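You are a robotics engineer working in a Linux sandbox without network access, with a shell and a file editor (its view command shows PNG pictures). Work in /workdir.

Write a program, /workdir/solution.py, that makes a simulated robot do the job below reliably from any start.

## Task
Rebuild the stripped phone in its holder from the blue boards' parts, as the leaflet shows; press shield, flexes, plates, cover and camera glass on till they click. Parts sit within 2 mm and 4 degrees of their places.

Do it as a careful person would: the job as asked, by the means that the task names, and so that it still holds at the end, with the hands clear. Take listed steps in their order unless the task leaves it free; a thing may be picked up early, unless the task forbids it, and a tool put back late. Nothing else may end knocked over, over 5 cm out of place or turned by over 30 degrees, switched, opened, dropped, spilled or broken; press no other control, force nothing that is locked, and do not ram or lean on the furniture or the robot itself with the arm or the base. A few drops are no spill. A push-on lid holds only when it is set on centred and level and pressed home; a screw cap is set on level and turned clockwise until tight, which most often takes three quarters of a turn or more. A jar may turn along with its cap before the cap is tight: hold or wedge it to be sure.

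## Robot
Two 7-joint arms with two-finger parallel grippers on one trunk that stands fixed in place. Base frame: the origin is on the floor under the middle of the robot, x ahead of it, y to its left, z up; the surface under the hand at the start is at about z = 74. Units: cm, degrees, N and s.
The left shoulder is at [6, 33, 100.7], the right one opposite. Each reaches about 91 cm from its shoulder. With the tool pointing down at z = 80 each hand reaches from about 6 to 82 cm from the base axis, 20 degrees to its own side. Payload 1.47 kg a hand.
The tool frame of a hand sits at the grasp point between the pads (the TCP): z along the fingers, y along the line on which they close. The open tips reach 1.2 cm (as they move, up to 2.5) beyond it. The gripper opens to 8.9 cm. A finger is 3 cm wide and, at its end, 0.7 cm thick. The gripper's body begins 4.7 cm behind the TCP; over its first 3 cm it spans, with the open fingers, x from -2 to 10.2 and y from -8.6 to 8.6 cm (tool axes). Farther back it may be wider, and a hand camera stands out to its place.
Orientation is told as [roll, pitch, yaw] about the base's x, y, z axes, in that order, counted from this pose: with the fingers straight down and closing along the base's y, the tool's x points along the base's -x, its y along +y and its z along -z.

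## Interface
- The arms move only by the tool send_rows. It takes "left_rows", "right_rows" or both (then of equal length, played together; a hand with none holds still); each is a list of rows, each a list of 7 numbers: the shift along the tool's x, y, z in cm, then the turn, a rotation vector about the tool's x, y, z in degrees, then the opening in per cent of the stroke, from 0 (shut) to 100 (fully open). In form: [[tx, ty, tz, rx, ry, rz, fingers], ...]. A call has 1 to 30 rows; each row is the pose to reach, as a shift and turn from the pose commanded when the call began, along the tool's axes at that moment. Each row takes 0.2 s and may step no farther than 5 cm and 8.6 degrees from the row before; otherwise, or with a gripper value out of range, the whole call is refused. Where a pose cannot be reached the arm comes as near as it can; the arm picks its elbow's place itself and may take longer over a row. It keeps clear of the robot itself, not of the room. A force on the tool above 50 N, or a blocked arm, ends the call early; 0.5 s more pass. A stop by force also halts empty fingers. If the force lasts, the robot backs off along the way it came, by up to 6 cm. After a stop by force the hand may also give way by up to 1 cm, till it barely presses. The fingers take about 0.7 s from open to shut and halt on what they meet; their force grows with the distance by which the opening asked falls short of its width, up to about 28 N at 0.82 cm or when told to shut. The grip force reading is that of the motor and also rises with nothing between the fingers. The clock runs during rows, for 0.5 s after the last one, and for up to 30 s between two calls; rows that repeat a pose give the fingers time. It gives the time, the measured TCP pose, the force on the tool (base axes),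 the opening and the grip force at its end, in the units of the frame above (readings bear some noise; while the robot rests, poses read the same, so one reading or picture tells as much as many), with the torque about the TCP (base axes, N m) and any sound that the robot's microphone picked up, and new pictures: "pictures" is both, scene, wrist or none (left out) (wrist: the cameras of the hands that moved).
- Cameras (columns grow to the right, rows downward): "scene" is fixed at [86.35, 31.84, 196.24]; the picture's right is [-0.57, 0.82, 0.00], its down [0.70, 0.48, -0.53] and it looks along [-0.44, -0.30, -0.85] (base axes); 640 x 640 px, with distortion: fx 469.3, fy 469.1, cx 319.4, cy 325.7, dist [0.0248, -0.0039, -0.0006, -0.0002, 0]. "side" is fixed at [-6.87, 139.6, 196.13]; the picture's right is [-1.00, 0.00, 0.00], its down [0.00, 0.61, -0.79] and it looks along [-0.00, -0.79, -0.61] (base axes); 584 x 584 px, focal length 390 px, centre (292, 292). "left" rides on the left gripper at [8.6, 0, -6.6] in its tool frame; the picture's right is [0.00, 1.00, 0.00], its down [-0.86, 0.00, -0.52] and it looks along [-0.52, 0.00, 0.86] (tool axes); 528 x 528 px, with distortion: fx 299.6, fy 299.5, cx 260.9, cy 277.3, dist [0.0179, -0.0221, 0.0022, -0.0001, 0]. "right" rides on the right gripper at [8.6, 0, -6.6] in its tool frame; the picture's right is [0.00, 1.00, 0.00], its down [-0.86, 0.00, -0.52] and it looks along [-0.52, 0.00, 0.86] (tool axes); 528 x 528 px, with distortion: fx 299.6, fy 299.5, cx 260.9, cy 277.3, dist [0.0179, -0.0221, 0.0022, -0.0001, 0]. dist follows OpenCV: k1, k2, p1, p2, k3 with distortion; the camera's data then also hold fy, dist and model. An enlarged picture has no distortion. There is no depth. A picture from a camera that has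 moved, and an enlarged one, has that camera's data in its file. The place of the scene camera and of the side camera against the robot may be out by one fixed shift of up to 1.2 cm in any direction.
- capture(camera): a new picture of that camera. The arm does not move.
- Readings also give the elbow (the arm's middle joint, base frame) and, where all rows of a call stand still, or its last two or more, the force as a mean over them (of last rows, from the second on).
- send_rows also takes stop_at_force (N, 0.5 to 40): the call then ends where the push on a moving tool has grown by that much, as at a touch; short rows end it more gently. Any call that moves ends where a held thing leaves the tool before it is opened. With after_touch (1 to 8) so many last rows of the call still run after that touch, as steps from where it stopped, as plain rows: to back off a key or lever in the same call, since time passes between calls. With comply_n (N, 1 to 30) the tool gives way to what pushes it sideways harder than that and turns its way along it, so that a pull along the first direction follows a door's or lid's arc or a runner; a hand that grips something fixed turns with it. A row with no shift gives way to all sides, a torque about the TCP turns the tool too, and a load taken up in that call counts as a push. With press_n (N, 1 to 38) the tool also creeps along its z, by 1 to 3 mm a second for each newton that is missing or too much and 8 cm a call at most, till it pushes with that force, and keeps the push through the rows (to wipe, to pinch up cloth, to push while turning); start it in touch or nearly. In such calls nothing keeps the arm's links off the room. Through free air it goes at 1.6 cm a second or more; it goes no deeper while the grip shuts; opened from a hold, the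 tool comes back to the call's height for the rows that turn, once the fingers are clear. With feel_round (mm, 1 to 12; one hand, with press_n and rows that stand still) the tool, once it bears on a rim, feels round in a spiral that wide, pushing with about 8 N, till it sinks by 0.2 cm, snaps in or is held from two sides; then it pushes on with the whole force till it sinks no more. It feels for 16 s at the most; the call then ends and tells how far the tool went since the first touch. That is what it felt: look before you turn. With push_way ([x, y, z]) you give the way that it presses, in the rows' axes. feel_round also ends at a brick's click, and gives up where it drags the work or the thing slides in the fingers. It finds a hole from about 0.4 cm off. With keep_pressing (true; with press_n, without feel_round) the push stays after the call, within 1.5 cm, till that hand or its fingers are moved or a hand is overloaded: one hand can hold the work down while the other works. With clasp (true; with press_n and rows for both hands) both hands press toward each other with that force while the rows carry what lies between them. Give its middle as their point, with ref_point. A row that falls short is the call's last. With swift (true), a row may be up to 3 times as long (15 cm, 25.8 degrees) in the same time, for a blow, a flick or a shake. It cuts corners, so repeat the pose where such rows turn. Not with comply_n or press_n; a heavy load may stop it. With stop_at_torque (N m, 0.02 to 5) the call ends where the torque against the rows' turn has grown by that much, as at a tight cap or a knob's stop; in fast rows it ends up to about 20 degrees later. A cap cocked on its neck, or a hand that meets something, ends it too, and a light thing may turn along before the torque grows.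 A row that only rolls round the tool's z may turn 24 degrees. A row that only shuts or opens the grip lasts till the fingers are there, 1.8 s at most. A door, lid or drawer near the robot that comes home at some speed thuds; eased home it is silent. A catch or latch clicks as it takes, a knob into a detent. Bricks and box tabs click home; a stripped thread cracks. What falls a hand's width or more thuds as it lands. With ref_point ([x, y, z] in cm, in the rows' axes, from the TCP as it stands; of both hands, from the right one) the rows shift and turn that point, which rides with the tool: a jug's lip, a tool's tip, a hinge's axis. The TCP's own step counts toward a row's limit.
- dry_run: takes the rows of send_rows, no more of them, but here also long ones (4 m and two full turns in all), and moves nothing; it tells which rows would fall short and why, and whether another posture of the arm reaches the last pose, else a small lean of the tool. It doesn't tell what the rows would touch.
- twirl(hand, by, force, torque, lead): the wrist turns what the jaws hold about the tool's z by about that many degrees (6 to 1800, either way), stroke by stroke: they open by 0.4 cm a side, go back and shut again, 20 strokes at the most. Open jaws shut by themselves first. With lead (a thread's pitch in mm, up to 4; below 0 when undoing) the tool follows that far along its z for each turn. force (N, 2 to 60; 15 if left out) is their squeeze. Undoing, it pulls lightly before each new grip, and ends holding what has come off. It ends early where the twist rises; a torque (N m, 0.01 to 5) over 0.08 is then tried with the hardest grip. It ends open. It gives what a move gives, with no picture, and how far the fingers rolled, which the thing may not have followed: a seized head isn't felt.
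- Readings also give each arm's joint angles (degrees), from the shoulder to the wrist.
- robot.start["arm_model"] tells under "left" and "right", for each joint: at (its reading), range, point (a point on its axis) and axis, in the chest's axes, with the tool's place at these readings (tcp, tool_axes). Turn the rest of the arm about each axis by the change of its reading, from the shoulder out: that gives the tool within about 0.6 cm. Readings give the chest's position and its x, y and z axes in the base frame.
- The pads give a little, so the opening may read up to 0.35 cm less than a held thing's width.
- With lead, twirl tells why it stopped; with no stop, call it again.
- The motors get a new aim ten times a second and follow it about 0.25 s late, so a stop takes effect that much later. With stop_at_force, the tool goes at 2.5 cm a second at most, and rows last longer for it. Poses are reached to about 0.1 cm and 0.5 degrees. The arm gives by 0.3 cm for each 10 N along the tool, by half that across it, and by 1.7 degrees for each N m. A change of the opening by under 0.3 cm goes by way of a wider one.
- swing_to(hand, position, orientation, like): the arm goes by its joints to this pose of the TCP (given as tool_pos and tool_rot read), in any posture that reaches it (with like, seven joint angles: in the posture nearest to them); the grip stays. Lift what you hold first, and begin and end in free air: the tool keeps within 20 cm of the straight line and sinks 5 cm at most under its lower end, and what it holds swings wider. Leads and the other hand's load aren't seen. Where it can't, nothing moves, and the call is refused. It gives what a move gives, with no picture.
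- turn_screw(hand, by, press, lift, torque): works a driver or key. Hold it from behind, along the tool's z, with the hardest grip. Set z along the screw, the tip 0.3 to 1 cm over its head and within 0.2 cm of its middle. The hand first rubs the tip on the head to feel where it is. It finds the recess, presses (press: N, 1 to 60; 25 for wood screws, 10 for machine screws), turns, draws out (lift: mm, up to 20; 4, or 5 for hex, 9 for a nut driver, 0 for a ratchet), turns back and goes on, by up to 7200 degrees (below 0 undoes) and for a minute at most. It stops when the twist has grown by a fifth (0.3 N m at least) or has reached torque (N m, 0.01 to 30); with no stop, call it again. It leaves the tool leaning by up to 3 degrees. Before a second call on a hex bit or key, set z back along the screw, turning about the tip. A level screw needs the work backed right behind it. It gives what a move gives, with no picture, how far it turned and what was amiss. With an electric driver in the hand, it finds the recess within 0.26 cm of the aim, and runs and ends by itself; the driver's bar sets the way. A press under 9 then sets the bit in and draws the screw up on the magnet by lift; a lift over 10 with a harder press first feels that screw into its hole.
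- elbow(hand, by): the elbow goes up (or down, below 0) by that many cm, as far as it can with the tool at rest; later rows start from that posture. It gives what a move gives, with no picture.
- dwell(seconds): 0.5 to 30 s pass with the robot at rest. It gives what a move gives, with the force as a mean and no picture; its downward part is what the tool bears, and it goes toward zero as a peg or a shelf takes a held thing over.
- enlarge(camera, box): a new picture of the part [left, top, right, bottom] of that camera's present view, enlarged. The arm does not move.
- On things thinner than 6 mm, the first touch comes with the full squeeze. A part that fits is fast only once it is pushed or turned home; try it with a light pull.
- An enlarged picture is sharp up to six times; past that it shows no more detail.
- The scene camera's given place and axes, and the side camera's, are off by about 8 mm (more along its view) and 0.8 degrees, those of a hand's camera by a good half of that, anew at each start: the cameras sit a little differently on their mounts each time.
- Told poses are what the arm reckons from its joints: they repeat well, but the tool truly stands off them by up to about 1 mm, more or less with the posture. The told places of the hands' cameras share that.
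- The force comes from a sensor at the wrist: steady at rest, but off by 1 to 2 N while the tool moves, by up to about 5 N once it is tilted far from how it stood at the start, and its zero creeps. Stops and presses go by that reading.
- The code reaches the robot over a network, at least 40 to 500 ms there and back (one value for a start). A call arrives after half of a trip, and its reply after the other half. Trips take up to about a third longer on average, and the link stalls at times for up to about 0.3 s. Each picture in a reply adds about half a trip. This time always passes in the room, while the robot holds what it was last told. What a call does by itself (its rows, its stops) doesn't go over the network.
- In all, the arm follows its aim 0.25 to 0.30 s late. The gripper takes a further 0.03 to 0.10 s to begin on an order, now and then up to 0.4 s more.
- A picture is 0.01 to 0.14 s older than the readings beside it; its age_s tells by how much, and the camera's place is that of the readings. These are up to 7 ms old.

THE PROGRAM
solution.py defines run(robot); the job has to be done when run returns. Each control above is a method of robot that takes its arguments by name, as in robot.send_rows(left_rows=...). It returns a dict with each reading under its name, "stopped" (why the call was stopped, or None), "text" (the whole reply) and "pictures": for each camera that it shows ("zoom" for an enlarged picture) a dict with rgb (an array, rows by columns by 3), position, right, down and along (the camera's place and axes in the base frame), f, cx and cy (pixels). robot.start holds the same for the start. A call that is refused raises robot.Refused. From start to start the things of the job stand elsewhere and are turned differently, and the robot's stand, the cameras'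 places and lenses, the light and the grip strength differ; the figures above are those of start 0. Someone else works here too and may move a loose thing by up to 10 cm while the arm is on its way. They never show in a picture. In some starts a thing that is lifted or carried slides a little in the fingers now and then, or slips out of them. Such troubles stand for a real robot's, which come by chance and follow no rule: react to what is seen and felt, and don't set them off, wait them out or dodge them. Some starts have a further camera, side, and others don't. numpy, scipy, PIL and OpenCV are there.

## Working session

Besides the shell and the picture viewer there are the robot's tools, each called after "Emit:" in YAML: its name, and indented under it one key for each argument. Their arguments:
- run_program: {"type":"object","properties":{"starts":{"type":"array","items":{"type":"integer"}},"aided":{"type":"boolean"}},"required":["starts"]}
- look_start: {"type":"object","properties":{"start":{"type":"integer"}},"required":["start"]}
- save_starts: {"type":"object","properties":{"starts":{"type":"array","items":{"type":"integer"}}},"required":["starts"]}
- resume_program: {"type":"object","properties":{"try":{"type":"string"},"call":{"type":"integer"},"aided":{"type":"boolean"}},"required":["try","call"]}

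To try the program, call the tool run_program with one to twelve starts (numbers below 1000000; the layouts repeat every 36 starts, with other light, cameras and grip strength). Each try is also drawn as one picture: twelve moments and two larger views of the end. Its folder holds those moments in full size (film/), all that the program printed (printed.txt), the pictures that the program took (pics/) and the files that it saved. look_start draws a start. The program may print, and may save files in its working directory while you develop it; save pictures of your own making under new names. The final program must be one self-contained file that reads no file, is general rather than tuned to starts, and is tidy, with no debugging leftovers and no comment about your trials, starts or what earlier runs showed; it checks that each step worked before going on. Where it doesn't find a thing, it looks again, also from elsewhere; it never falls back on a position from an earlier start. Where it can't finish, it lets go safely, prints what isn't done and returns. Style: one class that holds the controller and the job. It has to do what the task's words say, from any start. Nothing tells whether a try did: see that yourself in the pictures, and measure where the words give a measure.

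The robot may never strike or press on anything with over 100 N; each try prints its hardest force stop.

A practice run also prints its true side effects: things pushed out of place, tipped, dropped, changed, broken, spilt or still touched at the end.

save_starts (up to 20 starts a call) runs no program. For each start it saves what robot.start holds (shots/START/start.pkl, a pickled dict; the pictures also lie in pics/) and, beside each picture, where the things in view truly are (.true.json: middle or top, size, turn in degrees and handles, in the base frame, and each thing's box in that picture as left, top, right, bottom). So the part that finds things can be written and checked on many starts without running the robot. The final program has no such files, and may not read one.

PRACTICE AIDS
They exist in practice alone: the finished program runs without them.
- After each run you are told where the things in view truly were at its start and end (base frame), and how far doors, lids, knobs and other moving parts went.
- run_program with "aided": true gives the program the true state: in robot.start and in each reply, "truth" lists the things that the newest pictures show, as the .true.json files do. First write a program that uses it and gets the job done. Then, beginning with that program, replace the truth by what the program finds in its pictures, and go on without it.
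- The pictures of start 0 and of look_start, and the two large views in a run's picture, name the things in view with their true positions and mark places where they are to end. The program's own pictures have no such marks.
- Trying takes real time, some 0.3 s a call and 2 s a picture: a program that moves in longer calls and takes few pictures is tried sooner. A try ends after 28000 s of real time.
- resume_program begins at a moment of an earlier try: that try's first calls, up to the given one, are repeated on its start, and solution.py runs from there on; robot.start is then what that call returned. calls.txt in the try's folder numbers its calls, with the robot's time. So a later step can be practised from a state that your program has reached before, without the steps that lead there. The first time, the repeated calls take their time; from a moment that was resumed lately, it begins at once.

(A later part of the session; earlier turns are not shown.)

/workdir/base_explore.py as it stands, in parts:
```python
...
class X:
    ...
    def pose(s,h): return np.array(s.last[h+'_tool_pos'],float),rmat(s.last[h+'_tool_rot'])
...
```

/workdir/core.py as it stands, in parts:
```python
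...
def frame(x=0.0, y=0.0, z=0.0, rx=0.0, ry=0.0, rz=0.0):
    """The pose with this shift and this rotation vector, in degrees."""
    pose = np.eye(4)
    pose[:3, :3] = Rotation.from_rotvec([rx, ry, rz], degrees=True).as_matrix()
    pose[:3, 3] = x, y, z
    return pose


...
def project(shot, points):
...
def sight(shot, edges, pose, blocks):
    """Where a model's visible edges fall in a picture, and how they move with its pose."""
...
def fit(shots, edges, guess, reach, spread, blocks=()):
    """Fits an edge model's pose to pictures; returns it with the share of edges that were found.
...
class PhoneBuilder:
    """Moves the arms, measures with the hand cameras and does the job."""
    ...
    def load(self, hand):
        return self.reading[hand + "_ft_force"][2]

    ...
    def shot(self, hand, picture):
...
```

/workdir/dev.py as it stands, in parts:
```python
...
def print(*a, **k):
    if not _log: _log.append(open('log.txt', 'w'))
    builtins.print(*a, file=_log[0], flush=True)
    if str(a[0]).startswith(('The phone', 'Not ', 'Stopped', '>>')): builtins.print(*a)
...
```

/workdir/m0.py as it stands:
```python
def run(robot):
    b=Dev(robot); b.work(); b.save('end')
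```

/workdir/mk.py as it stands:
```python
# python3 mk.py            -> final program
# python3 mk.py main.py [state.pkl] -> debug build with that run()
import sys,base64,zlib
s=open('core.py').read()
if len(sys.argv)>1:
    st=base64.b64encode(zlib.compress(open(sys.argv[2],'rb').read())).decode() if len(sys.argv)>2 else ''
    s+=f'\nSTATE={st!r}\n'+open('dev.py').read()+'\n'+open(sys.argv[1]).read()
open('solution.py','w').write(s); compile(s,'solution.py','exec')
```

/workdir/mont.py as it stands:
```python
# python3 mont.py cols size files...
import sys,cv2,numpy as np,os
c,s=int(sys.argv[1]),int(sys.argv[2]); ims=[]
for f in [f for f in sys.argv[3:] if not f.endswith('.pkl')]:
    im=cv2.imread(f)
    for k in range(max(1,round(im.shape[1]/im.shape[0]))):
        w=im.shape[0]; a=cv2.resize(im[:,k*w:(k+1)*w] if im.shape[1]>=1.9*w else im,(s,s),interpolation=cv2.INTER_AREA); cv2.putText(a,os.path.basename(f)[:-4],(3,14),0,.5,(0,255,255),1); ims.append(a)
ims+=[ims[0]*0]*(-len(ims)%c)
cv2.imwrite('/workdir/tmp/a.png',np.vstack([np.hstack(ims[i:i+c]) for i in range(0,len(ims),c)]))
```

Emit:
run_program:
  starts: [170,173,171,174]
  aided: true

```text
start 170: the program crashed; ended at 332 s after 247 calls; force stops 0; side effects: none; picture: runs/050_start170/film.png
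truly, at the start (base frame, cm): green main board middle [62.3, 30.5, 75.5], turned -84.0 degrees; blue dock board middle [60.6, -6.8, 75.5], turned -89.0 degrees; ear speaker middle [54.8, 30.9, 75.5], turned -84.0 degrees; front camera middle [55.2, 26.8, 75.6], turned -84.0 degrees; main camera middle [55.6, 22.6, 75.7], turned -84.0 degrees; wide camera middle [59.5, 23.0, 75.7], turned -84.0 degrees; speaker box middle [60.7, -12.2, 75.6], turned -89.0 degrees; coin motor middle [60.9, -16.6, 75.5], turned -89.0 degrees; headphone jack middle [60.9, -20.6, 75.6], turned -89.0 degrees; slim battery middle [66.7, -8.0, 75.5], turned -89.0 degrees; charging coil middle [66.2, -18.3, 75.4], turned -89.0 degrees; chip shield middle [63.8, 24.6, 75.3], turned -84.0 degrees; long flex middle [72.4, -9.1, 75.2], turned -89.0 degrees; battery flex middle [71.2, -18.7, 75.2], turned -89.0 degrees; board cover plate middle [69.4, 30.4, 75.4], turned -84.0 degrees; dock cover plate middle [71.0, 24.8, 75.4], turned -84.0 degrees
truly, at the end (base frame, cm): green main board middle [62.3, 30.5, 75.5], turned -84.0 degrees; blue dock board middle [60.6, -6.8, 75.5], turned -89.0 degrees; ear speaker middle [54.8, 30.9, 75.5], turned -84.0 degrees; front camera middle [55.2, 26.8, 75.6], turned -84.0 degrees; main camera middle [55.6, 22.6, 75.7], turned -84.0 degrees; wide camera middle [59.5, 23.0, 75.7], turned -84.0 degrees; speaker box middle [60.7, -12.2, 75.6], turned -89.0 degrees; coin motor middle [40.7, 3.4, 74.5], turned -6.0 degrees; headphone jack middle [60.9, -20.6, 75.6], turned -89.0 degrees; slim battery middle [66.7, -8.0, 75.5], turned -89.0 degrees; charging coil middle [66.2, -18.3, 75.4], turned -89.0 degrees; chip shield middle [63.8, 24.6, 75.3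], turned -84.0 degrees; long flex middle [72.4, -9.1, 75.2], turned -89.0 degrees; battery flex middle [71.2, -18.7, 75.2], turned -89.0 degrees; board cover plate middle [69.4, 30.4, 75.4], turned -84.0 degrees; dock cover plate middle [71.0, 24.8, 75.4], turned -84.0 degrees
>> {'coin motor': 90} FAIL the coin motor is not found lying where it can be gripped 171
Traceback (most recent call last):
  File "solution.py", line 1544, in run
    raise SystemError('end of harness')
SystemError: end of harness

start 173: the program crashed; ended at 205 s after 140 calls; force stops 0; side effects: none; picture: runs/050_start173/film.png
truly, at the start (base frame, cm): green main board middle [64.9, 24.9, 75.5], turned -83.0 degrees; blue dock board middle [64.5, -10.1, 75.5], turned -104.0 degrees; ear speaker middle [57.4, 25.2, 75.5], turned -83.0 degrees; front camera middle [57.9, 21.0, 75.6], turned -83.0 degrees; main camera middle [58.4, 16.9, 75.7], turned -83.0 degrees; wide camera middle [62.2, 17.3, 75.7], turned -83.0 degrees; speaker box middle [63.2, -15.3, 75.6], turned -104.0 degrees; coin motor middle [62.2, -19.6, 75.5], turned -104.0 degrees; headphone jack middle [61.2, -23.5, 75.6], turned -104.0 degrees; slim battery middle [70.0, -12.9, 75.5], turned -104.0 degrees; charging coil middle [66.9, -22.6, 75.4], turned -104.0 degrees; chip shield middle [66.5, 19.0, 75.3], turned -83.0 degrees; long flex middle [75.2, -15.4, 75.2], turned -104.0 degrees; battery flex middle [71.6, -24.4, 75.2], turned -104.0 degrees; board cover plate middle [72.0, 24.9, 75.4], turned -83.0 degrees; dock cover plate middle [73.7, 19.3, 75.4], turned -83.0 degrees
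truly, at the end (base frame, cm): green main board middle [64.9, 24.9, 75.5], turned -83.0 degrees; blue dock board middle [64.5, -10.1, 75.5], turned -104.0 degrees; ear speaker middle [57.4, 25.2, 75.5], turned -83.0 degrees; front camera middle [57.9, 21.0, 75.6], turned -83.0 degrees; main camera middle [58.4, 16.9, 75.7], turned -83.0 degrees; wide camera middle [62.2, 17.3, 75.7], turned -83.0 degrees; speaker box middle [63.2, -15.3, 75.6], turned -104.0 degrees; coin motor middle [76.6, -1.1, 75.9], turned -68.0 degrees; slim battery middle [70.0, -12.9, 75.5], turned -104.0 degrees; charging coil middle [66.9, -22.6, 75.4], turned -104.0 degrees; chip shield middle [66.5, 19.0, 75.3], turned -83.0 degrees; long flex middle [75.2, -15.4, 75.2], turned -104.0 degrees; battery flex middle [71.6, -24.4, 75.2], turned -104.0 degrees; board cover plate middle [72.0, 24.9, 75.4], turned -83.0 degrees; dock cover plate middle [73.7, 19.3, 75.4], turned -83.0 degrees; purple back cover middle [82.2, -21.3, 75.8], turned -104.0 degrees
>> {'coin motor': 0} ok 72
Traceback (most recent call last):
  File "solution.py", line 1544, in run
    raise SystemError('end of harness')
SystemError: end of harness

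start 171: the program crashed; ended at 292 s after 183 calls; force stops 0; side effects: none; picture: runs/050_start171/film.png
truly, at the start (base frame, cm): green main board middle [61.9, 18.4, 75.5], turned -80.0 degrees; blue dock board middle [55.4, -22.2, 75.5], turned -86.0 degrees; ear speaker middle [54.3, 18.3, 75.5], turned -80.0 degrees; front camera middle [55.1, 14.1, 75.6], turned -80.0 degrees; main camera middle [55.8, 10.0, 75.7], turned -80.0 degrees; wide camera middle [59.7, 10.7, 75.7], turned -80.0 degrees; speaker box middle [55.8, -27.6, 75.6], turned -86.0 degrees; coin motor middle [56.1, -32.0, 75.5], turned -86.0 degrees; headphone jack middle [56.4, -36.0, 75.6], turned -86.0 degrees; slim battery middle [61.5, -23.2, 75.5], turned -86.0 degrees; charging coil middle [61.5, -33.4, 75.4], turned -86.0 degrees; chip shield middle [63.8, 12.6, 75.3], turned -80.0 degrees; long flex middle [67.2, -24.0, 75.2], turned -86.0 degrees; battery flex middle [66.5, -33.6, 75.2], turned -86.0 degrees; board cover plate middle [69.0, 18.9, 75.4], turned -80.0 degrees; dock cover plate middle [71.0, 13.3, 75.4], turned -80.0 degrees
truly, at the end (base frame, cm): green main board middle [61.9, 18.4, 75.5], turned -80.0 degrees; ear speaker middle [54.3, 18.3, 75.5], turned -80.0 degrees; front camera middle [55.1, 14.1, 75.6], turned -80.0 degrees; main camera middle [55.8, 10.0, 75.7], turned -80.0 degrees; wide camera middle [59.7, 10.7, 75.7], turned -80.0 degrees; coin motor middle [71.6, -6.1, 75.9], turned -59.0 degrees; slim battery middle [61.5, -23.2, 75.5], turned -86.0 degrees; charging coil middle [61.5, -33.4, 75.4], turned -86.0 degrees; chip shield middle [63.8, 12.6, 75.3], turned -80.0 degrees; long flex middle [67.2, -24.0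, 75.2], turned -86.0 degrees; battery flex middle [66.5, -33.6, 75.2], turned -86.0 degrees; board cover plate middle [69.0, 18.9, 75.4], turned -80.0 degrees; dock cover plate middle [71.0, 13.3, 75.4], turned -80.0 degrees; purple back cover middle [75.7, -27.4, 75.8], turned -86.0 degrees; camera glass middle [76.7, 18.0, 75.5], turned -80.0 degrees; stripped phone middle [69.5, -1.5, 75.9], turned -90.0 degrees
>> {'coin motor': 180} ok 114
Traceback (most recent call last):
  File "solution.py", line 1544, in run
    raise SystemError('end of harness')
SystemError: end of harness

start 174: the program crashed; ended at 166 s after 118 calls; force stops 0; side effects: none; picture: runs/050_start174/film.png
truly, at the start (base frame, cm): green main board middle [67.4, 29.2, 75.5], turned -84.0 degrees; blue dock board middle [60.4, -5.1, 75.5], turned -112.0 degrees; ear speaker middle [59.8, 29.6, 75.5], turned -84.0 degrees; front camera middle [60.3, 25.4, 75.6], turned -84.0 degrees; main camera middle [60.7, 21.3, 75.7], turned -84.0 degrees; wide camera middle [64.6, 21.6, 75.7], turned -84.0 degrees; speaker box middle [58.4, -10.1, 75.6], turned -112.0 degrees; coin motor middle [56.8, -14.2, 75.5], turned -112.0 degrees; headphone jack middle [55.4, -17.9, 75.6], turned -112.0 degrees; slim battery middle [65.5, -8.6, 75.5], turned -112.0 degrees; charging coil middle [61.1, -17.8, 75.4], turned -112.0 degrees; chip shield middle [68.8, 23.3, 75.3], turned -84.0 degrees; long flex middle [70.4, -11.8, 75.2], turned -112.0 degrees; battery flex middle [65.5, -20.2, 75.2], turned -112.0 degrees; board cover plate middle [74.5, 29.1, 75.4], turned -84.0 degrees; dock cover plate middle [76.0, 23.4, 75.4], turned -84.0 degrees
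truly, at the end (base frame, cm): green main board middle [67.4, 29.2, 75.5], turned -84.0 degrees; blue dock board middle [60.4, -5.1, 75.5], turned -112.0 degrees; ear speaker middle [59.8, 29.6, 75.5], turned -84.0 degrees; front camera middle [60.3, 25.4, 75.6], turned -84.0 degrees; main camera middle [60.7, 21.3, 75.7], turned -84.0 degrees; wide camera middle [64.6, 21.6, 75.7], turned -84.0 degrees; speaker box middle [58.4, -10.1, 75.6], turned -112.0 degrees; coin motor middle [76.6, 3.9, 75.9], turned -11.0 degrees; slim battery middle [65.5, -8.6, 75.5], turned -112.0 degrees; charging coil middle [61.1, -17.8, 75.4], turned -112.0 degrees; chip shield middle [68.8, 23.3, 75.3], turned -84.0 degrees; long flex middle [70.4, -11.8, 75.2], turned -112.0 degrees; battery flex middle [65.5, -20.2, 75.2], turned -112.0 degrees; board cover plate middle [74.5, 29.1, 75.4], turned -84.0 degrees; dock cover plate middle [76.0, 23.4, 75.4], turned -84.0 degrees; purple back cover middle [76.5, -18.6, 75.8], turned -112.0 degrees
>> {'coin motor': 0} ok 49
Traceback (most recent call last):
  File "solution.py", line 1544, in run
    raise SystemError('end of harness')
SystemError: end of harness
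```

```bash
cd /workdir; python3 mk.py m0.py; cp core_v14.py solution.py; sed -n '/== coin motor/,$p' runs/050_start170/log.txt | grep -v "^#" | cut -c1-260; sed -n '/== coin motor/,$p' runs/050_start170/log.txt | grep "^#" | grep -i "reach\|stopp\|short" | cut -c1-260 | head -20; ls runs/050_start170 | head -80; python3 mont.py 6 300 runs/050_start170/c0*.jpg runs/050_start170/r0*.jpg
```

```text
== coin motor: state 69 t=101.3
  fit f059_coin_motor q=0.00 d=[ 0.  0.  0.  0. -0.  0.] at [43.498  2.981 73.962] -90.12
  fit f060_coin_motor q=0.00 d=[ 0.  0.  0. -0. -0. -0.] at [43.598  2.631 73.962] -96.12
  fit f061_coin_motor q=0.00 d=[ 0.  0.  0. -0. -0.  0.] at [42.048  2.431 73.962] -64.12
  fit f062_coin_motor q=0.00 d=[ 0.  0.  0. -0. -0.  0.] at [42.198  3.531 73.962] -112.12
  fit f063_coin_motor q=0.00 d=[0. 0. 0. 0. 0. 0.] at [44.448  3.481 73.962] -80.12
CHANGES c064 [([41.3, 2.8], 0.78), ([60.8, -16.7], 0.68), ([27.0, 23.0], 0.37), ([53.9, 20.4], 0.36), ([51.9, 21.1], 0.34), ([49.8, 19.8], 0.33)]
RECOGNISE r065_coin_motor [41.3  2.8] [([40.6, 3.0, 74.0], 29, 166, 0.44), ([40.6, 3.0, 74.0], -151, 166, 0.43), ([40.6, 3.2, 74.4], 84, 90, 0.45)]
EXAMINED coin motor cpu 4
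TRUTH [40.7, 3.4, 74.5] -6.0 90
RECOGNISE r066_coin_motor [43.7  3. ] [([43.1, 3.6, 74.1], 139, 165, 0.0), ([43.1, 3.6, 74.1], -41, 165, 0.0), ([43.6, 2.8, 74.2], -119, 165, 0.0)]
EXAMINED coin motor cpu 4
TRUTH [40.7, 3.4, 74.5] -6.0 90
REFUSED swing_to it found no way there; nothing moved
RECOGNISE r067_coin_motor [53.9 20.4] [([53.7, 20.5, 74.5], -26, 180, 0.46), ([53.7, 20.5, 74.5], 154, 180, 0.46), ([53.8, 20.5, 74.3], 10, 161, 0.39)]
EXAMINED coin motor cpu 4
TRUTH [40.7, 3.4, 74.5] -6.0 90
REFUSED swing_to it found no way there; nothing moved
RECOGNISE r068_coin_motor [51.9 21.1] [([52.6, 21.5, 75.7], 7, 113, 0.32), ([52.6, 21.5, 75.7], -173, 113, 0.32), ([52.1, 20.6, 77.4], 37, 165, 0.29)]
EXAMINED coin motor cpu 4
TRUTH [40.7, 3.4, 74.5] -6.0 90
REFUSED swing_to it found no way there; nothing moved
CHANGES c069 [([86.8, 22.3], 0.33), ([77.4, -16.9], 0.33), ([86.8, 24.4], 0.28), ([86.9, 18.3], 0.27)]
RECOGNISE r070_coin_motor [ 77.4 -16.9] [([77.5, -16.6, 75.9], 83, 67, 0.51), ([77.5, -16.6, 75.9], -97, 67, 0.51), ([77.5, -16.4, 75.9], 25, 68, 0.49)]
EXAMINED coin motor cpu 4
  fit f071_coin_motor q=0.00 d=[0. 0. 0. 0. 0. 0.] at [43.498  2.981 73.962] -90.12
  fit f072_coin_motor q=0.00 d=[ 0.  0.  0.  0.  0. -0.] at [43.598  2.631 73.962] -96.12
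  fit f073_coin_motor q=0.00 d=[0. 0. 0. 0. 0. 0.] at [42.098  2.331 73.962] -120.12
  fit f074_coin_motor q=0.05 d=[-0.037 -0.177  0.004  0.     0.     0.   ] at [41.826  3.537 73.966] -96.12
  fit f075_coin_motor q=0.00 d=[ 0.  0.  0.  0.  0. -0.] at [44.448  3.581 73.962] -112.12
  fit f076_coin_motor q=0.55 d=[-0.024  0.126  0.     0.     0.     0.   ] at [ 60.837 -16.675  75.262] -88.64
  fit f077_coin_motor q=0.53 d=[-0.038 -0.046 -0.097  0.     0.     0.001] at [ 60.856 -16.682  75.165] -70.64
  fit f078_coin_motor q=0.05 d=[ 0.066 -0.015 -0.     0.     0.    -0.   ] at [ 61.842 -16.267  75.262] -94.64
  fit f079_coin_motor q=0.00 d=[0. 0. 0. 0. 0. 0.] at [ 59.262 -16.203  75.262] -94.64
  fit f080_coin_motor q=0.06 d=[-0.139  0.024  0.001  0.     0.    -0.   ] at [ 60.116 -17.022  75.263] -102.64
CHANGES c081 [([60.8, -16.7], 0.69), ([49.7, 25.2], 0.38), ([52.5, 19.5], 0.36), ([49.3, 17.6], 0.34), ([54.2, 20.8], 0.33), ([52.1, 23.4], 0.32)]
REFUSED swing_to it found no way there; nothing moved
RECOGNISE r082_coin_motor [49.7 25.2] [([50.5, 23.8, 76.9], 108, 155, 0.03), ([50.5, 23.8, 76.9], -72, 155, 0.03), ([50.7, 23.6, 76.9], 140, 156, 0.04)]
EXAMINED coin motor cpu 4
REFUSED swing_to it found no way there; nothing moved
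RECOGNISE r083_coin_motor [52.5 19.5] [([53.3, 20.5, 73.6], -3, 66, 0.42), ([53.3, 20.5, 73.9], 14, 71, 0.35), ([53.3, 20.5, 73.9], 14, 109, 0.35)]
EXAMINED coin motor cpu 4
RECOGNISE r084_coin_motor [49.3 17.6] [([48.7, 17.2, 75.2], 139, 165, 0.0), ([48.7, 17.2, 75.2], -41, 165, 0.0), ([48.7, 17.1, 75.4], -119, 165, 0.0)]
EXAMINED coin motor cpu 4
REFUSED swing_to it found no way there; nothing moved
RECOGNISE r085_coin_motor [54.2 20.8] [([53.8, 20.5, 74.4], 27, 167, 0.42), ([53.8, 20.5, 74.4], -153, 167, 0.42), ([53.7, 20.5, 74.8], 8, 168, 0.42)]
EXAMINED coin motor cpu 4
REFUSED swing_to it found no way there; nothing moved
CHANGES c086 [([41.2, 4.2], 0.8), ([67.1, -2.8], 0.33), ([66.9, -8.9], 0.29), ([78.1, 37.1], 0.27)]
RECOGNISE r087_coin_motor [41.2  4.2] [([40.7, 3.3, 74.4], 93, 180, 0.51), ([40.7, 3.3, 74.4], -87, 180, 0.51), ([40.6, 3.2, 74.6], 32, 148, 0.47)]
EXAMINED coin motor cpu 4
TRUTH [40.7, 3.4, 74.5] -6.0 90
RECOGNISE r088_coin_motor [67.1 -2.8] [([67.6, -1.9, 76.2], -3, 173, 0.39), ([67.6, -1.9, 76.2], 177, 173, 0.39), ([67.4, -1.9, 76.4], 28, 168, 0.36)]
EXAMINED coin motor cpu 4
TRUTH [40.7, 3.4, 74.5] -6.0 90
RECOGNISE r089_coin_motor [66.9 -8.9] [([66.6, -7.7, 75.6], -135, 90, 0.39), ([66.6, -7.7, 75.6], -3, 90, 0.39), ([66.5, -7.7, 75.9], 38, 119, 0.37)]
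EXAMINED coin motor cpu 4
TRUTH [40.7, 3.4, 74.5] -6.0 90
>> {'coin motor': 90} FAIL the coin motor is not found lying where it can be gripped 171
#111 t153.5 r tip [43.739 22.566 80.599] yaw -90.1 tilt [-14.2  -0.1] gap 0.0 21.3N F [-1.0, 0.0, 0.2] E [ 12 -11 119] J [ 80  41 -23  91 -21  38  80]  right hand out of reach, approached as far as the arm can: row 4 (row 4: the arm would meet the other arm; s
#112 t154.5 r tip [43.709 22.57  80.609] yaw -90.0 tilt [-14.2   0. ] gap 0.0 21.8N F [-0.9, 0.2, 0.1] E [ 12 -11 119] J [ 80  41 -23  91 -21  38  80]  right hand out of reach, approached as far as the arm can: row 1 (row 1: the arm would meet the other arm; s
#113 t155.3 r tip [43.709 22.57  80.609] yaw -90.0 tilt [-14.2   0. ] gap 0.0 21.8N F [-1.1, 0.1, -0.1] E [ 12 -11 119] J [ 80  41 -23  91 -21  38  80]  right hand out of reach, approached as far as the arm can: row 1 (row 1: the arm would meet the other arm; 
#115 t157.9 r tip [44.957 23.569 84.979] yaw -90.1 tilt [-5. -0.] gap 0.0 21.9N F [-1.1, 0.2, -0.1] E [ 10 -11 120] J [ 87  41 -30  90 -28  39  86]  right hand out of reach, approached as far as the arm can: row 3 (row 3: the arm would meet the other arm; shor
#123 t169.7 r tip [42.679 23.976 80.579] yaw -90.0 tilt [-14.2  -0.1] gap 0.0 21.7N F [-0.9, 0.2, 0.1] E [ 12 -10 119] J [ 81  43 -22  88 -21  40  80]  right hand out of reach, approached as far as the arm can: row 5 (row 5: the arm would meet the other arm; s
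#124 t170.7 r tip [42.669 23.98  80.609] yaw -89.9 tilt [-14.2  -0. ] gap 0.0 21.5N F [-0.7, -0.1, -0.1] E [ 12 -10 119] J [ 81  43 -22  88 -21  40  80]  right hand out of reach, approached as far as the arm can: row 1 (row 1: the arm would meet the other arm;
#125 t171.5 r tip [42.669 23.98  80.609] yaw -89.9 tilt [-14.2  -0. ] gap 0.0 22.1N F [-1.1, -0.1, 0.1] E [ 12 -10 119] J [ 81  43 -22  88 -21  40  80]  right hand out of reach, approached as far as the arm can: row 1 (row 1: the arm would meet the other arm; 
#127 t173.8 r tip [43.923 24.839 84.986] yaw -90.0 tilt [-5.5 -0.2] gap 0.0 22.3N F [-0.9, 0.5, 0.1] E [ 10 -10 119] J [ 87  42 -28  87 -27  42  86]  right hand out of reach, approached as far as the arm can: row 2 (row 2: the arm would meet the other arm; sho
#163 t226.3 r tip [41.659 28.906 80.599] yaw -90.2 tilt [-14.   -0.1] gap 0.0 21.2N F [-0.9, 0.5, -0.2] E [ 12  -8 115] J [ 81  51 -21  73 -17  47  80]  right hand out of reach, approached as far as the arm can: row 7 (row 7: the arm would meet the other arm; 
#164 t227.3 r tip [41.654 28.896 80.609] yaw -90.2 tilt [-13.9  -0.1] gap 0.0 22.0N F [-0.9, 0.3, 0.1] E [ 12  -8 115] J [ 81  51 -21  73 -17  47  80]  right hand out of reach, approached as far as the arm can: row 1 (row 1: the arm would meet the other arm; s
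#165 t228.2 r tip [41.654 28.896 80.609] yaw -90.2 tilt [-13.9  -0.1] gap 0.0 21.8N F [-1.0, 0.2, 0.1] E [ 12  -8 115] J [ 81  51 -21  73 -17  47  80]  right hand out of reach, approached as far as the arm can: row 1 (row 1: the arm would meet the other arm; s
#167 t231.2 r tip [41.772 29.941 85.037] yaw -89.6 tilt [-4.1  1.6] gap 0.0 22.1N F [-17.3, -5.1, 2.4] E [  9  -8 117] J [ 88  49 -28  76 -25  46  87]  right hand out of reach, approached as far as the arm can: row 2 (row 2: the arm would meet the other arm; s
#176 t244.4 r tip [43.594 22.59  80.579] yaw -90.0 tilt [-13.9  -0. ] gap 0.0 21.8N F [-0.8, 0.4, 0.3] E [ 12 -11 120] J [ 81  41 -23  91 -21  38  80]  right hand out of reach, approached as far as the arm can: row 6 (row 6: the arm would meet the other arm; s
#177 t245.5 r tip [43.574 22.57  80.739] yaw -90.0 tilt [-13.9  -0. ] gap 0.0 22.5N F [-0.8, 0.2, 0.1] E [ 12 -11 120] J [ 81  41 -23  91 -21  38  80]  right hand out of reach, approached as far as the arm can: row 1 (row 1: the arm would meet the other arm; s
#178 t246.3 r tip [43.574 22.57  80.719] yaw -90.0 tilt [-13.9  -0. ] gap 0.0 21.9N F [-0.7, 0.1, 0.1] E [ 12 -11 120] J [ 81  41 -23  91 -21  38  80]  right hand out of reach, approached as far as the arm can: row 1 (row 1: the arm would meet the other arm; s
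#180 t248.7 r tip [44.568 23.376 84.955] yaw -90.1 tilt [-5.6 -0.1] gap 0.0 21.5N F [-0.9, 0.3, 0.5] E [ 10 -11 120] J [ 87  40 -30  91 -28  39  86]  right hand out of reach, approached as far as the arm can: row 2 (row 2: the arm would meet the other arm; sho
#198 t273.6 r tip [43.514 22.616 80.589] yaw -90.1 tilt [-13.9  -0.1] gap 0.0 21.7N F [-0.8, 0.0, 0.3] E [ 12 -11 120] J [ 80  41 -22  91 -22  38  81]  right hand out of reach, approached as far as the arm can: row 4 (row 4: the arm would meet the other arm; s
#199 t274.6 r tip [43.524 22.61  80.639] yaw -90.0 tilt [-13.9  -0. ] gap 0.0 22.3N F [-0.6, 0.4, 0.5] E [ 12 -11 120] J [ 80  41 -22  91 -22  38  81]  right hand out of reach, approached as far as the arm can: row 1 (row 1: the arm would meet the other arm; s
#200 t275.4 r tip [43.524 22.61  80.629] yaw -90.0 tilt [-13.9  -0. ] gap 0.0 21.7N F [-0.5, 0.2, 0.3] E [ 12 -11 120] J [ 80  41 -22  91 -22  38  81]  right hand out of reach, approached as far as the arm can: row 1 (row 1: the arm would meet the other arm; s
#202 t278.7 r tip [44.952 23.663 84.813] yaw -90.1 tilt [-4.5  0.1] gap 0.0 21.3N F [-1.0, 0.3, 0.4] E [ 10 -11 120] J [ 86  41 -29  90 -30  39  88]  right hand out of reach, approached as far as the arm can: row 2 (row 2: the arm would meet the other arm; sho
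c064_coin_motor.jpg
c069_coin_motor.jpg
c081_coin_motor.jpg
c086_coin_motor.jpg
calls.txt
f001_.jpg
f001_.pkl
f002_.jpg
f002_.pkl
f003_.jpg
f003_.pkl
f004_.jpg
f004_.pkl
f005_.jpg
f005_.pkl
f006_.jpg
f006_.pkl
f007_.jpg
f007_.pkl
f008_.jpg
f008_.pkl
f009_.jpg
f009_.pkl
f010_.jpg
f010_.pkl
f011_.jpg
f011_.pkl
f012_.jpg
f012_.pkl
f013_.jpg
f013_.pkl
f014_.jpg
f014_.pkl
f015_.jpg
f015_.pkl
f016_.jpg
f016_.pkl
f017_.jpg
f017_.pkl
f018_.jpg
f018_.pkl
f019_.jpg
f019_.pkl
f020_.jpg
f020_.pkl
f021_.jpg
f021_.pkl
f022_.jpg
f022_.pkl
f023_.jpg
f023_.pkl
f024_.jpg
f024_.pkl
f025_.jpg
f025_.pkl
f026_.jpg
f026_.pkl
f027_.jpg
f027_.pkl
f028_.jpg
f028_.pkl
f029_.jpg
f029_.pkl
f030_.jpg
f030_.pkl
f031_.jpg
f031_.pkl
f032_.jpg
f032_.pkl
f033_.jpg
f033_.pkl
f034_.jpg
f034_.pkl
f035_.jpg
f035_.pkl
f036_.jpg
f036_.pkl
f037_.jpg
f037_.pkl
f038_.jpg
```

View /workdir/tmp/a.png

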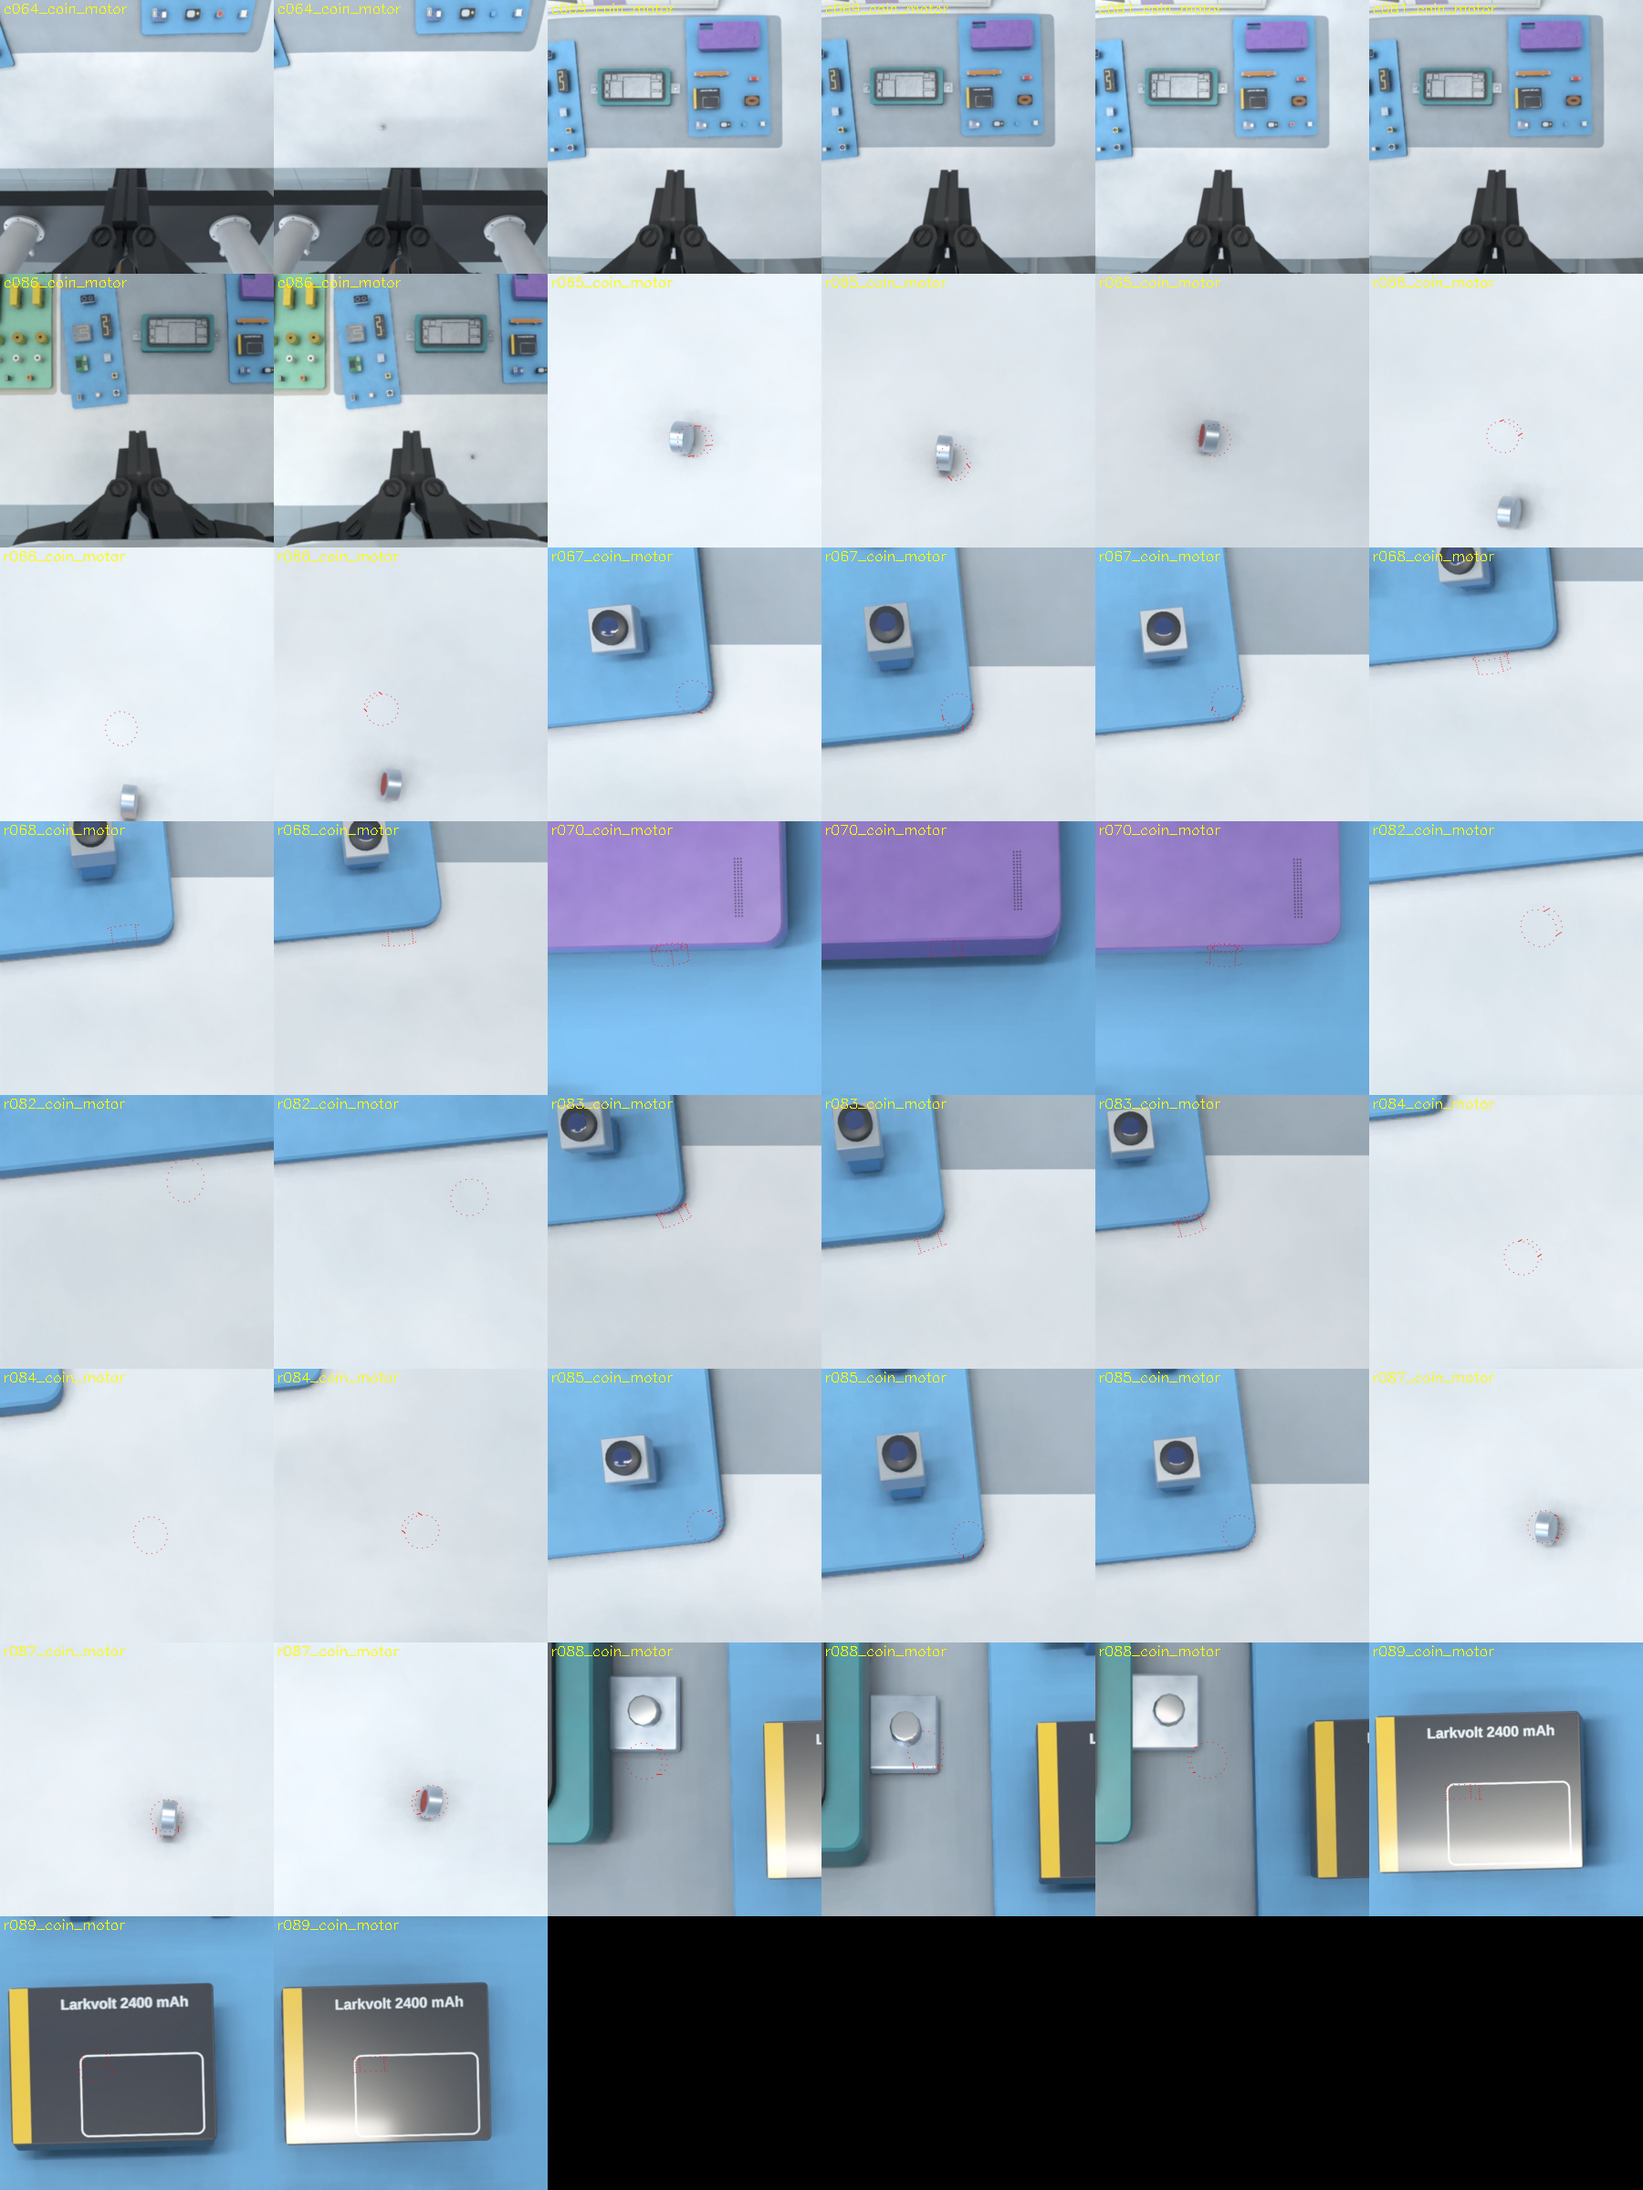

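```bash
cd /workdir; sed -n '/^def outline/,/^def finger_outline/p;/^def moved/,/^def hidden/p' core.py; cat > tmp/rim.py <<'EOF'
import sys,glob,pickle; sys.path.insert(0,'/workdir')
from core import *
np.set_printoptions(suppress=True,precision=2,linewidth=200)
b=PhoneBuilder(Record(start=pickle.load(open('shots/0/start.pkl','rb'))))
def un(s): return Record(**{**s,'image':np.sqrt(s['image'].astype('f4')/255)})
def overlay(shot, edges, pose, half=70):
    im = np.ascontiguousarray((shot.image ** 1.5 * 255).astype('u1')[..., ::-1]); c=project(shot,pose[None,:3,3])[0].astype(int).clip(half,527-half)
    im=cv2.resize(im[c[1]-half:c[1]+half,c[0]-half:c[0]+half],None,fx=3,fy=3,interpolation=cv2.INTER_CUBIC)
    for p in sight(shot, edges, pose, ()).pixels: cv2.circle(im, tuple(np.rint(((p-c+half)*3+1) * 16).astype(int)), 24, (0, 0, 255), -1, cv2.LINE_AA, 4)
    return im
if __name__=='__main__':
    rows=[]
    for f in ('r065','r087'):
        d=pickle.load(open(f'runs/050_start170/{f}_coin_motor.pkl','rb')); part=b.parts[d['name']]; shots=[un(s) for s in d['views']]
        guess=frame(40.7,3.35,74.5,rz=-6)@frame(rx=-90); ims=[]
        for s in shots:
            p,q=fit([s],part.solid,guess,(.4,0,.4,0,0,0),(.3,.01,.3,10,10,10)); print(f,p[:3,3],q,len(sight(s,part.solid,p,()).pixels)); ims.append(overlay(s,part.solid,p))
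        p,q=fit(shots,part.solid,guess,(.4,.4,.4,0,0,0),(.3,.3,.3,10,10,10)); print(' all',p[:3,3],q)
        rows+=[np.hstack(ims),np.hstack([overlay(s,part.solid,p) for s in shots])]
    cv2.imwrite('tmp/a.png',np.vstack(rows))
EOF
python3 tmp/rim.py
```

```text
def outline(shapes, inward=False, walls=False, sign=0, spacing=0.15, faces=0):
    """Edge points as rows: place, normal, tangent, depth of the wall below, sign of contrast, faces (see facing)."""
    rows = []
    for u, v, length, breadth, radius, bottom, top in shapes:
        half = np.array([length, breadth]) / 2 - radius
        marks = []
        for angle in np.arange(4) * np.pi / 2:
            normal = np.round([np.cos(angle), np.sin(angle)])
            along = np.array([-normal[1], normal[0]])
            run = abs(along) @ half - 0.04
            if run > 0:
                for t in np.linspace(-run, run, max(int(2 * run / spacing), 8)):
                    marks.append((normal * (half + radius) + t * along, normal))
            if radius > 0.155:
                for turn in angle + np.radians([9, 27, 45, 63, 81]):
                    ray = np.array([np.cos(turn), np.sin(turn)])
                    marks.append(((normal + along) * half + radius * ray, ray))
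        for point, normal in marks:
            normal = -normal if inward else normal
            rows.append([u + point[0], v + point[1], top, *normal, 0, -normal[1], normal[0], 0,
                         (top - bottom) * walls, sign, faces])
    return np.reshape(rows, (-1, 12))


def ring_outline(rings, height):
    rows = []
    for a, b in rings:
        for turn in np.linspace(0, 2 * np.pi, 60, endpoint=False):
            c, s = np.cos(turn), np.sin(turn)
            x, y = np.array([b * c, a * s]) / np.hypot(b * c, a * s)
            rows.append([a * c, b * s, height, x, y, 0, -y, x, 0, 0, 0, 1])
    return np.reshape(rows, (-1, 12))


def solid_outline(part):
    """A part's edges from all sides, about its body's middle."""
    _, _, length, breadth, radius, bottom, top = body = part.shapes[0]
    spacing, thick = max(part.size / 24, 0.15), top - bottom > 0.25

    def face(shape, marks):
        return np.vstack([outline([shape], spacing=spacing, faces=1 + thick), outline(marks, spacing=spacing, faces=1)])

    edges = [face(body, part.shapes[1:]), ring_outline(part.rings, top)[::2],
             moved(frame(rx=180), face((*body[:6], -bottom), part.hollow))]
    edges += [(a * (length / 2 - 0.3 * radius), b * (breadth / 2 - 0.3 * radius), z, a, 0, 0, 0, 0, -a * b, 0, 0, 2)
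              for a in (-1, 1) for b in (-1, 1) for z in np.linspace(bottom + 0.06, top - 0.06, 5 * thick)]
    return moved(frame(z=-(top + bottom) / 2), np.vstack(edges))


def finger_outline(gap):
def moved(pose, edges):
    out = edges.copy()
    out[:, 0:3] = apply(pose, edges[:, 0:3])
    out[:, 3:6] = edges[:, 3:6] @ pose[:3, :3].T
    out[:, 6:9] = edges[:, 6:9] @ pose[:3, :3].T
    return out


def facing(edges, eye):
    """The edges that an eye sees: with 0 faces always, with 1 from above it, with 2 also from before their wall."""
    way = eye - edges[:, :3]
    way /= np.linalg.norm(way, axis=1, keepdims=True)
    face, wall = ((normals * way).sum(1) > 0.15 for normals in (np.cross(edges[:, 3:6], edges[:, 6:9]), edges[:, 3:6]))
    return edges[(edges[:, 11] == 0) | face | wall & (edges[:, 11] == 2)]


def block(pose, shape, margin=0.0):
    """A shape as a box that hides what lies behind it: its middle's pose and half sizes."""
    u, v, length, breadth, _, bottom, top = shape
    half = np.array([length / 2 + margin, breadth / 2 + margin, (top - bottom) / 2])
    return pose @ frame(u, v, (bottom + top) / 2), half


def hidden(points, eye, blocks):
r065 [40.7   3.28 74.5 ] 0.7727272727272727 44
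r065 [40.66  3.28 74.5 ] 0.7878787878787878 33
r065 [40.72  3.33 74.5 ] 0.6949152542372882 59
 all [40.72  3.31 74.42] 0.7021276595744681
r087 [40.69  3.29 74.5 ] 0.7272727272727273 44
r087 [40.4   3.27 74.5 ] 0.7741935483870968 31
r087 [40.71  3.35 74.5 ] 0.6610169491525424 59
 all [40.73  3.31 74.4 ] 0.7028985507246377
```

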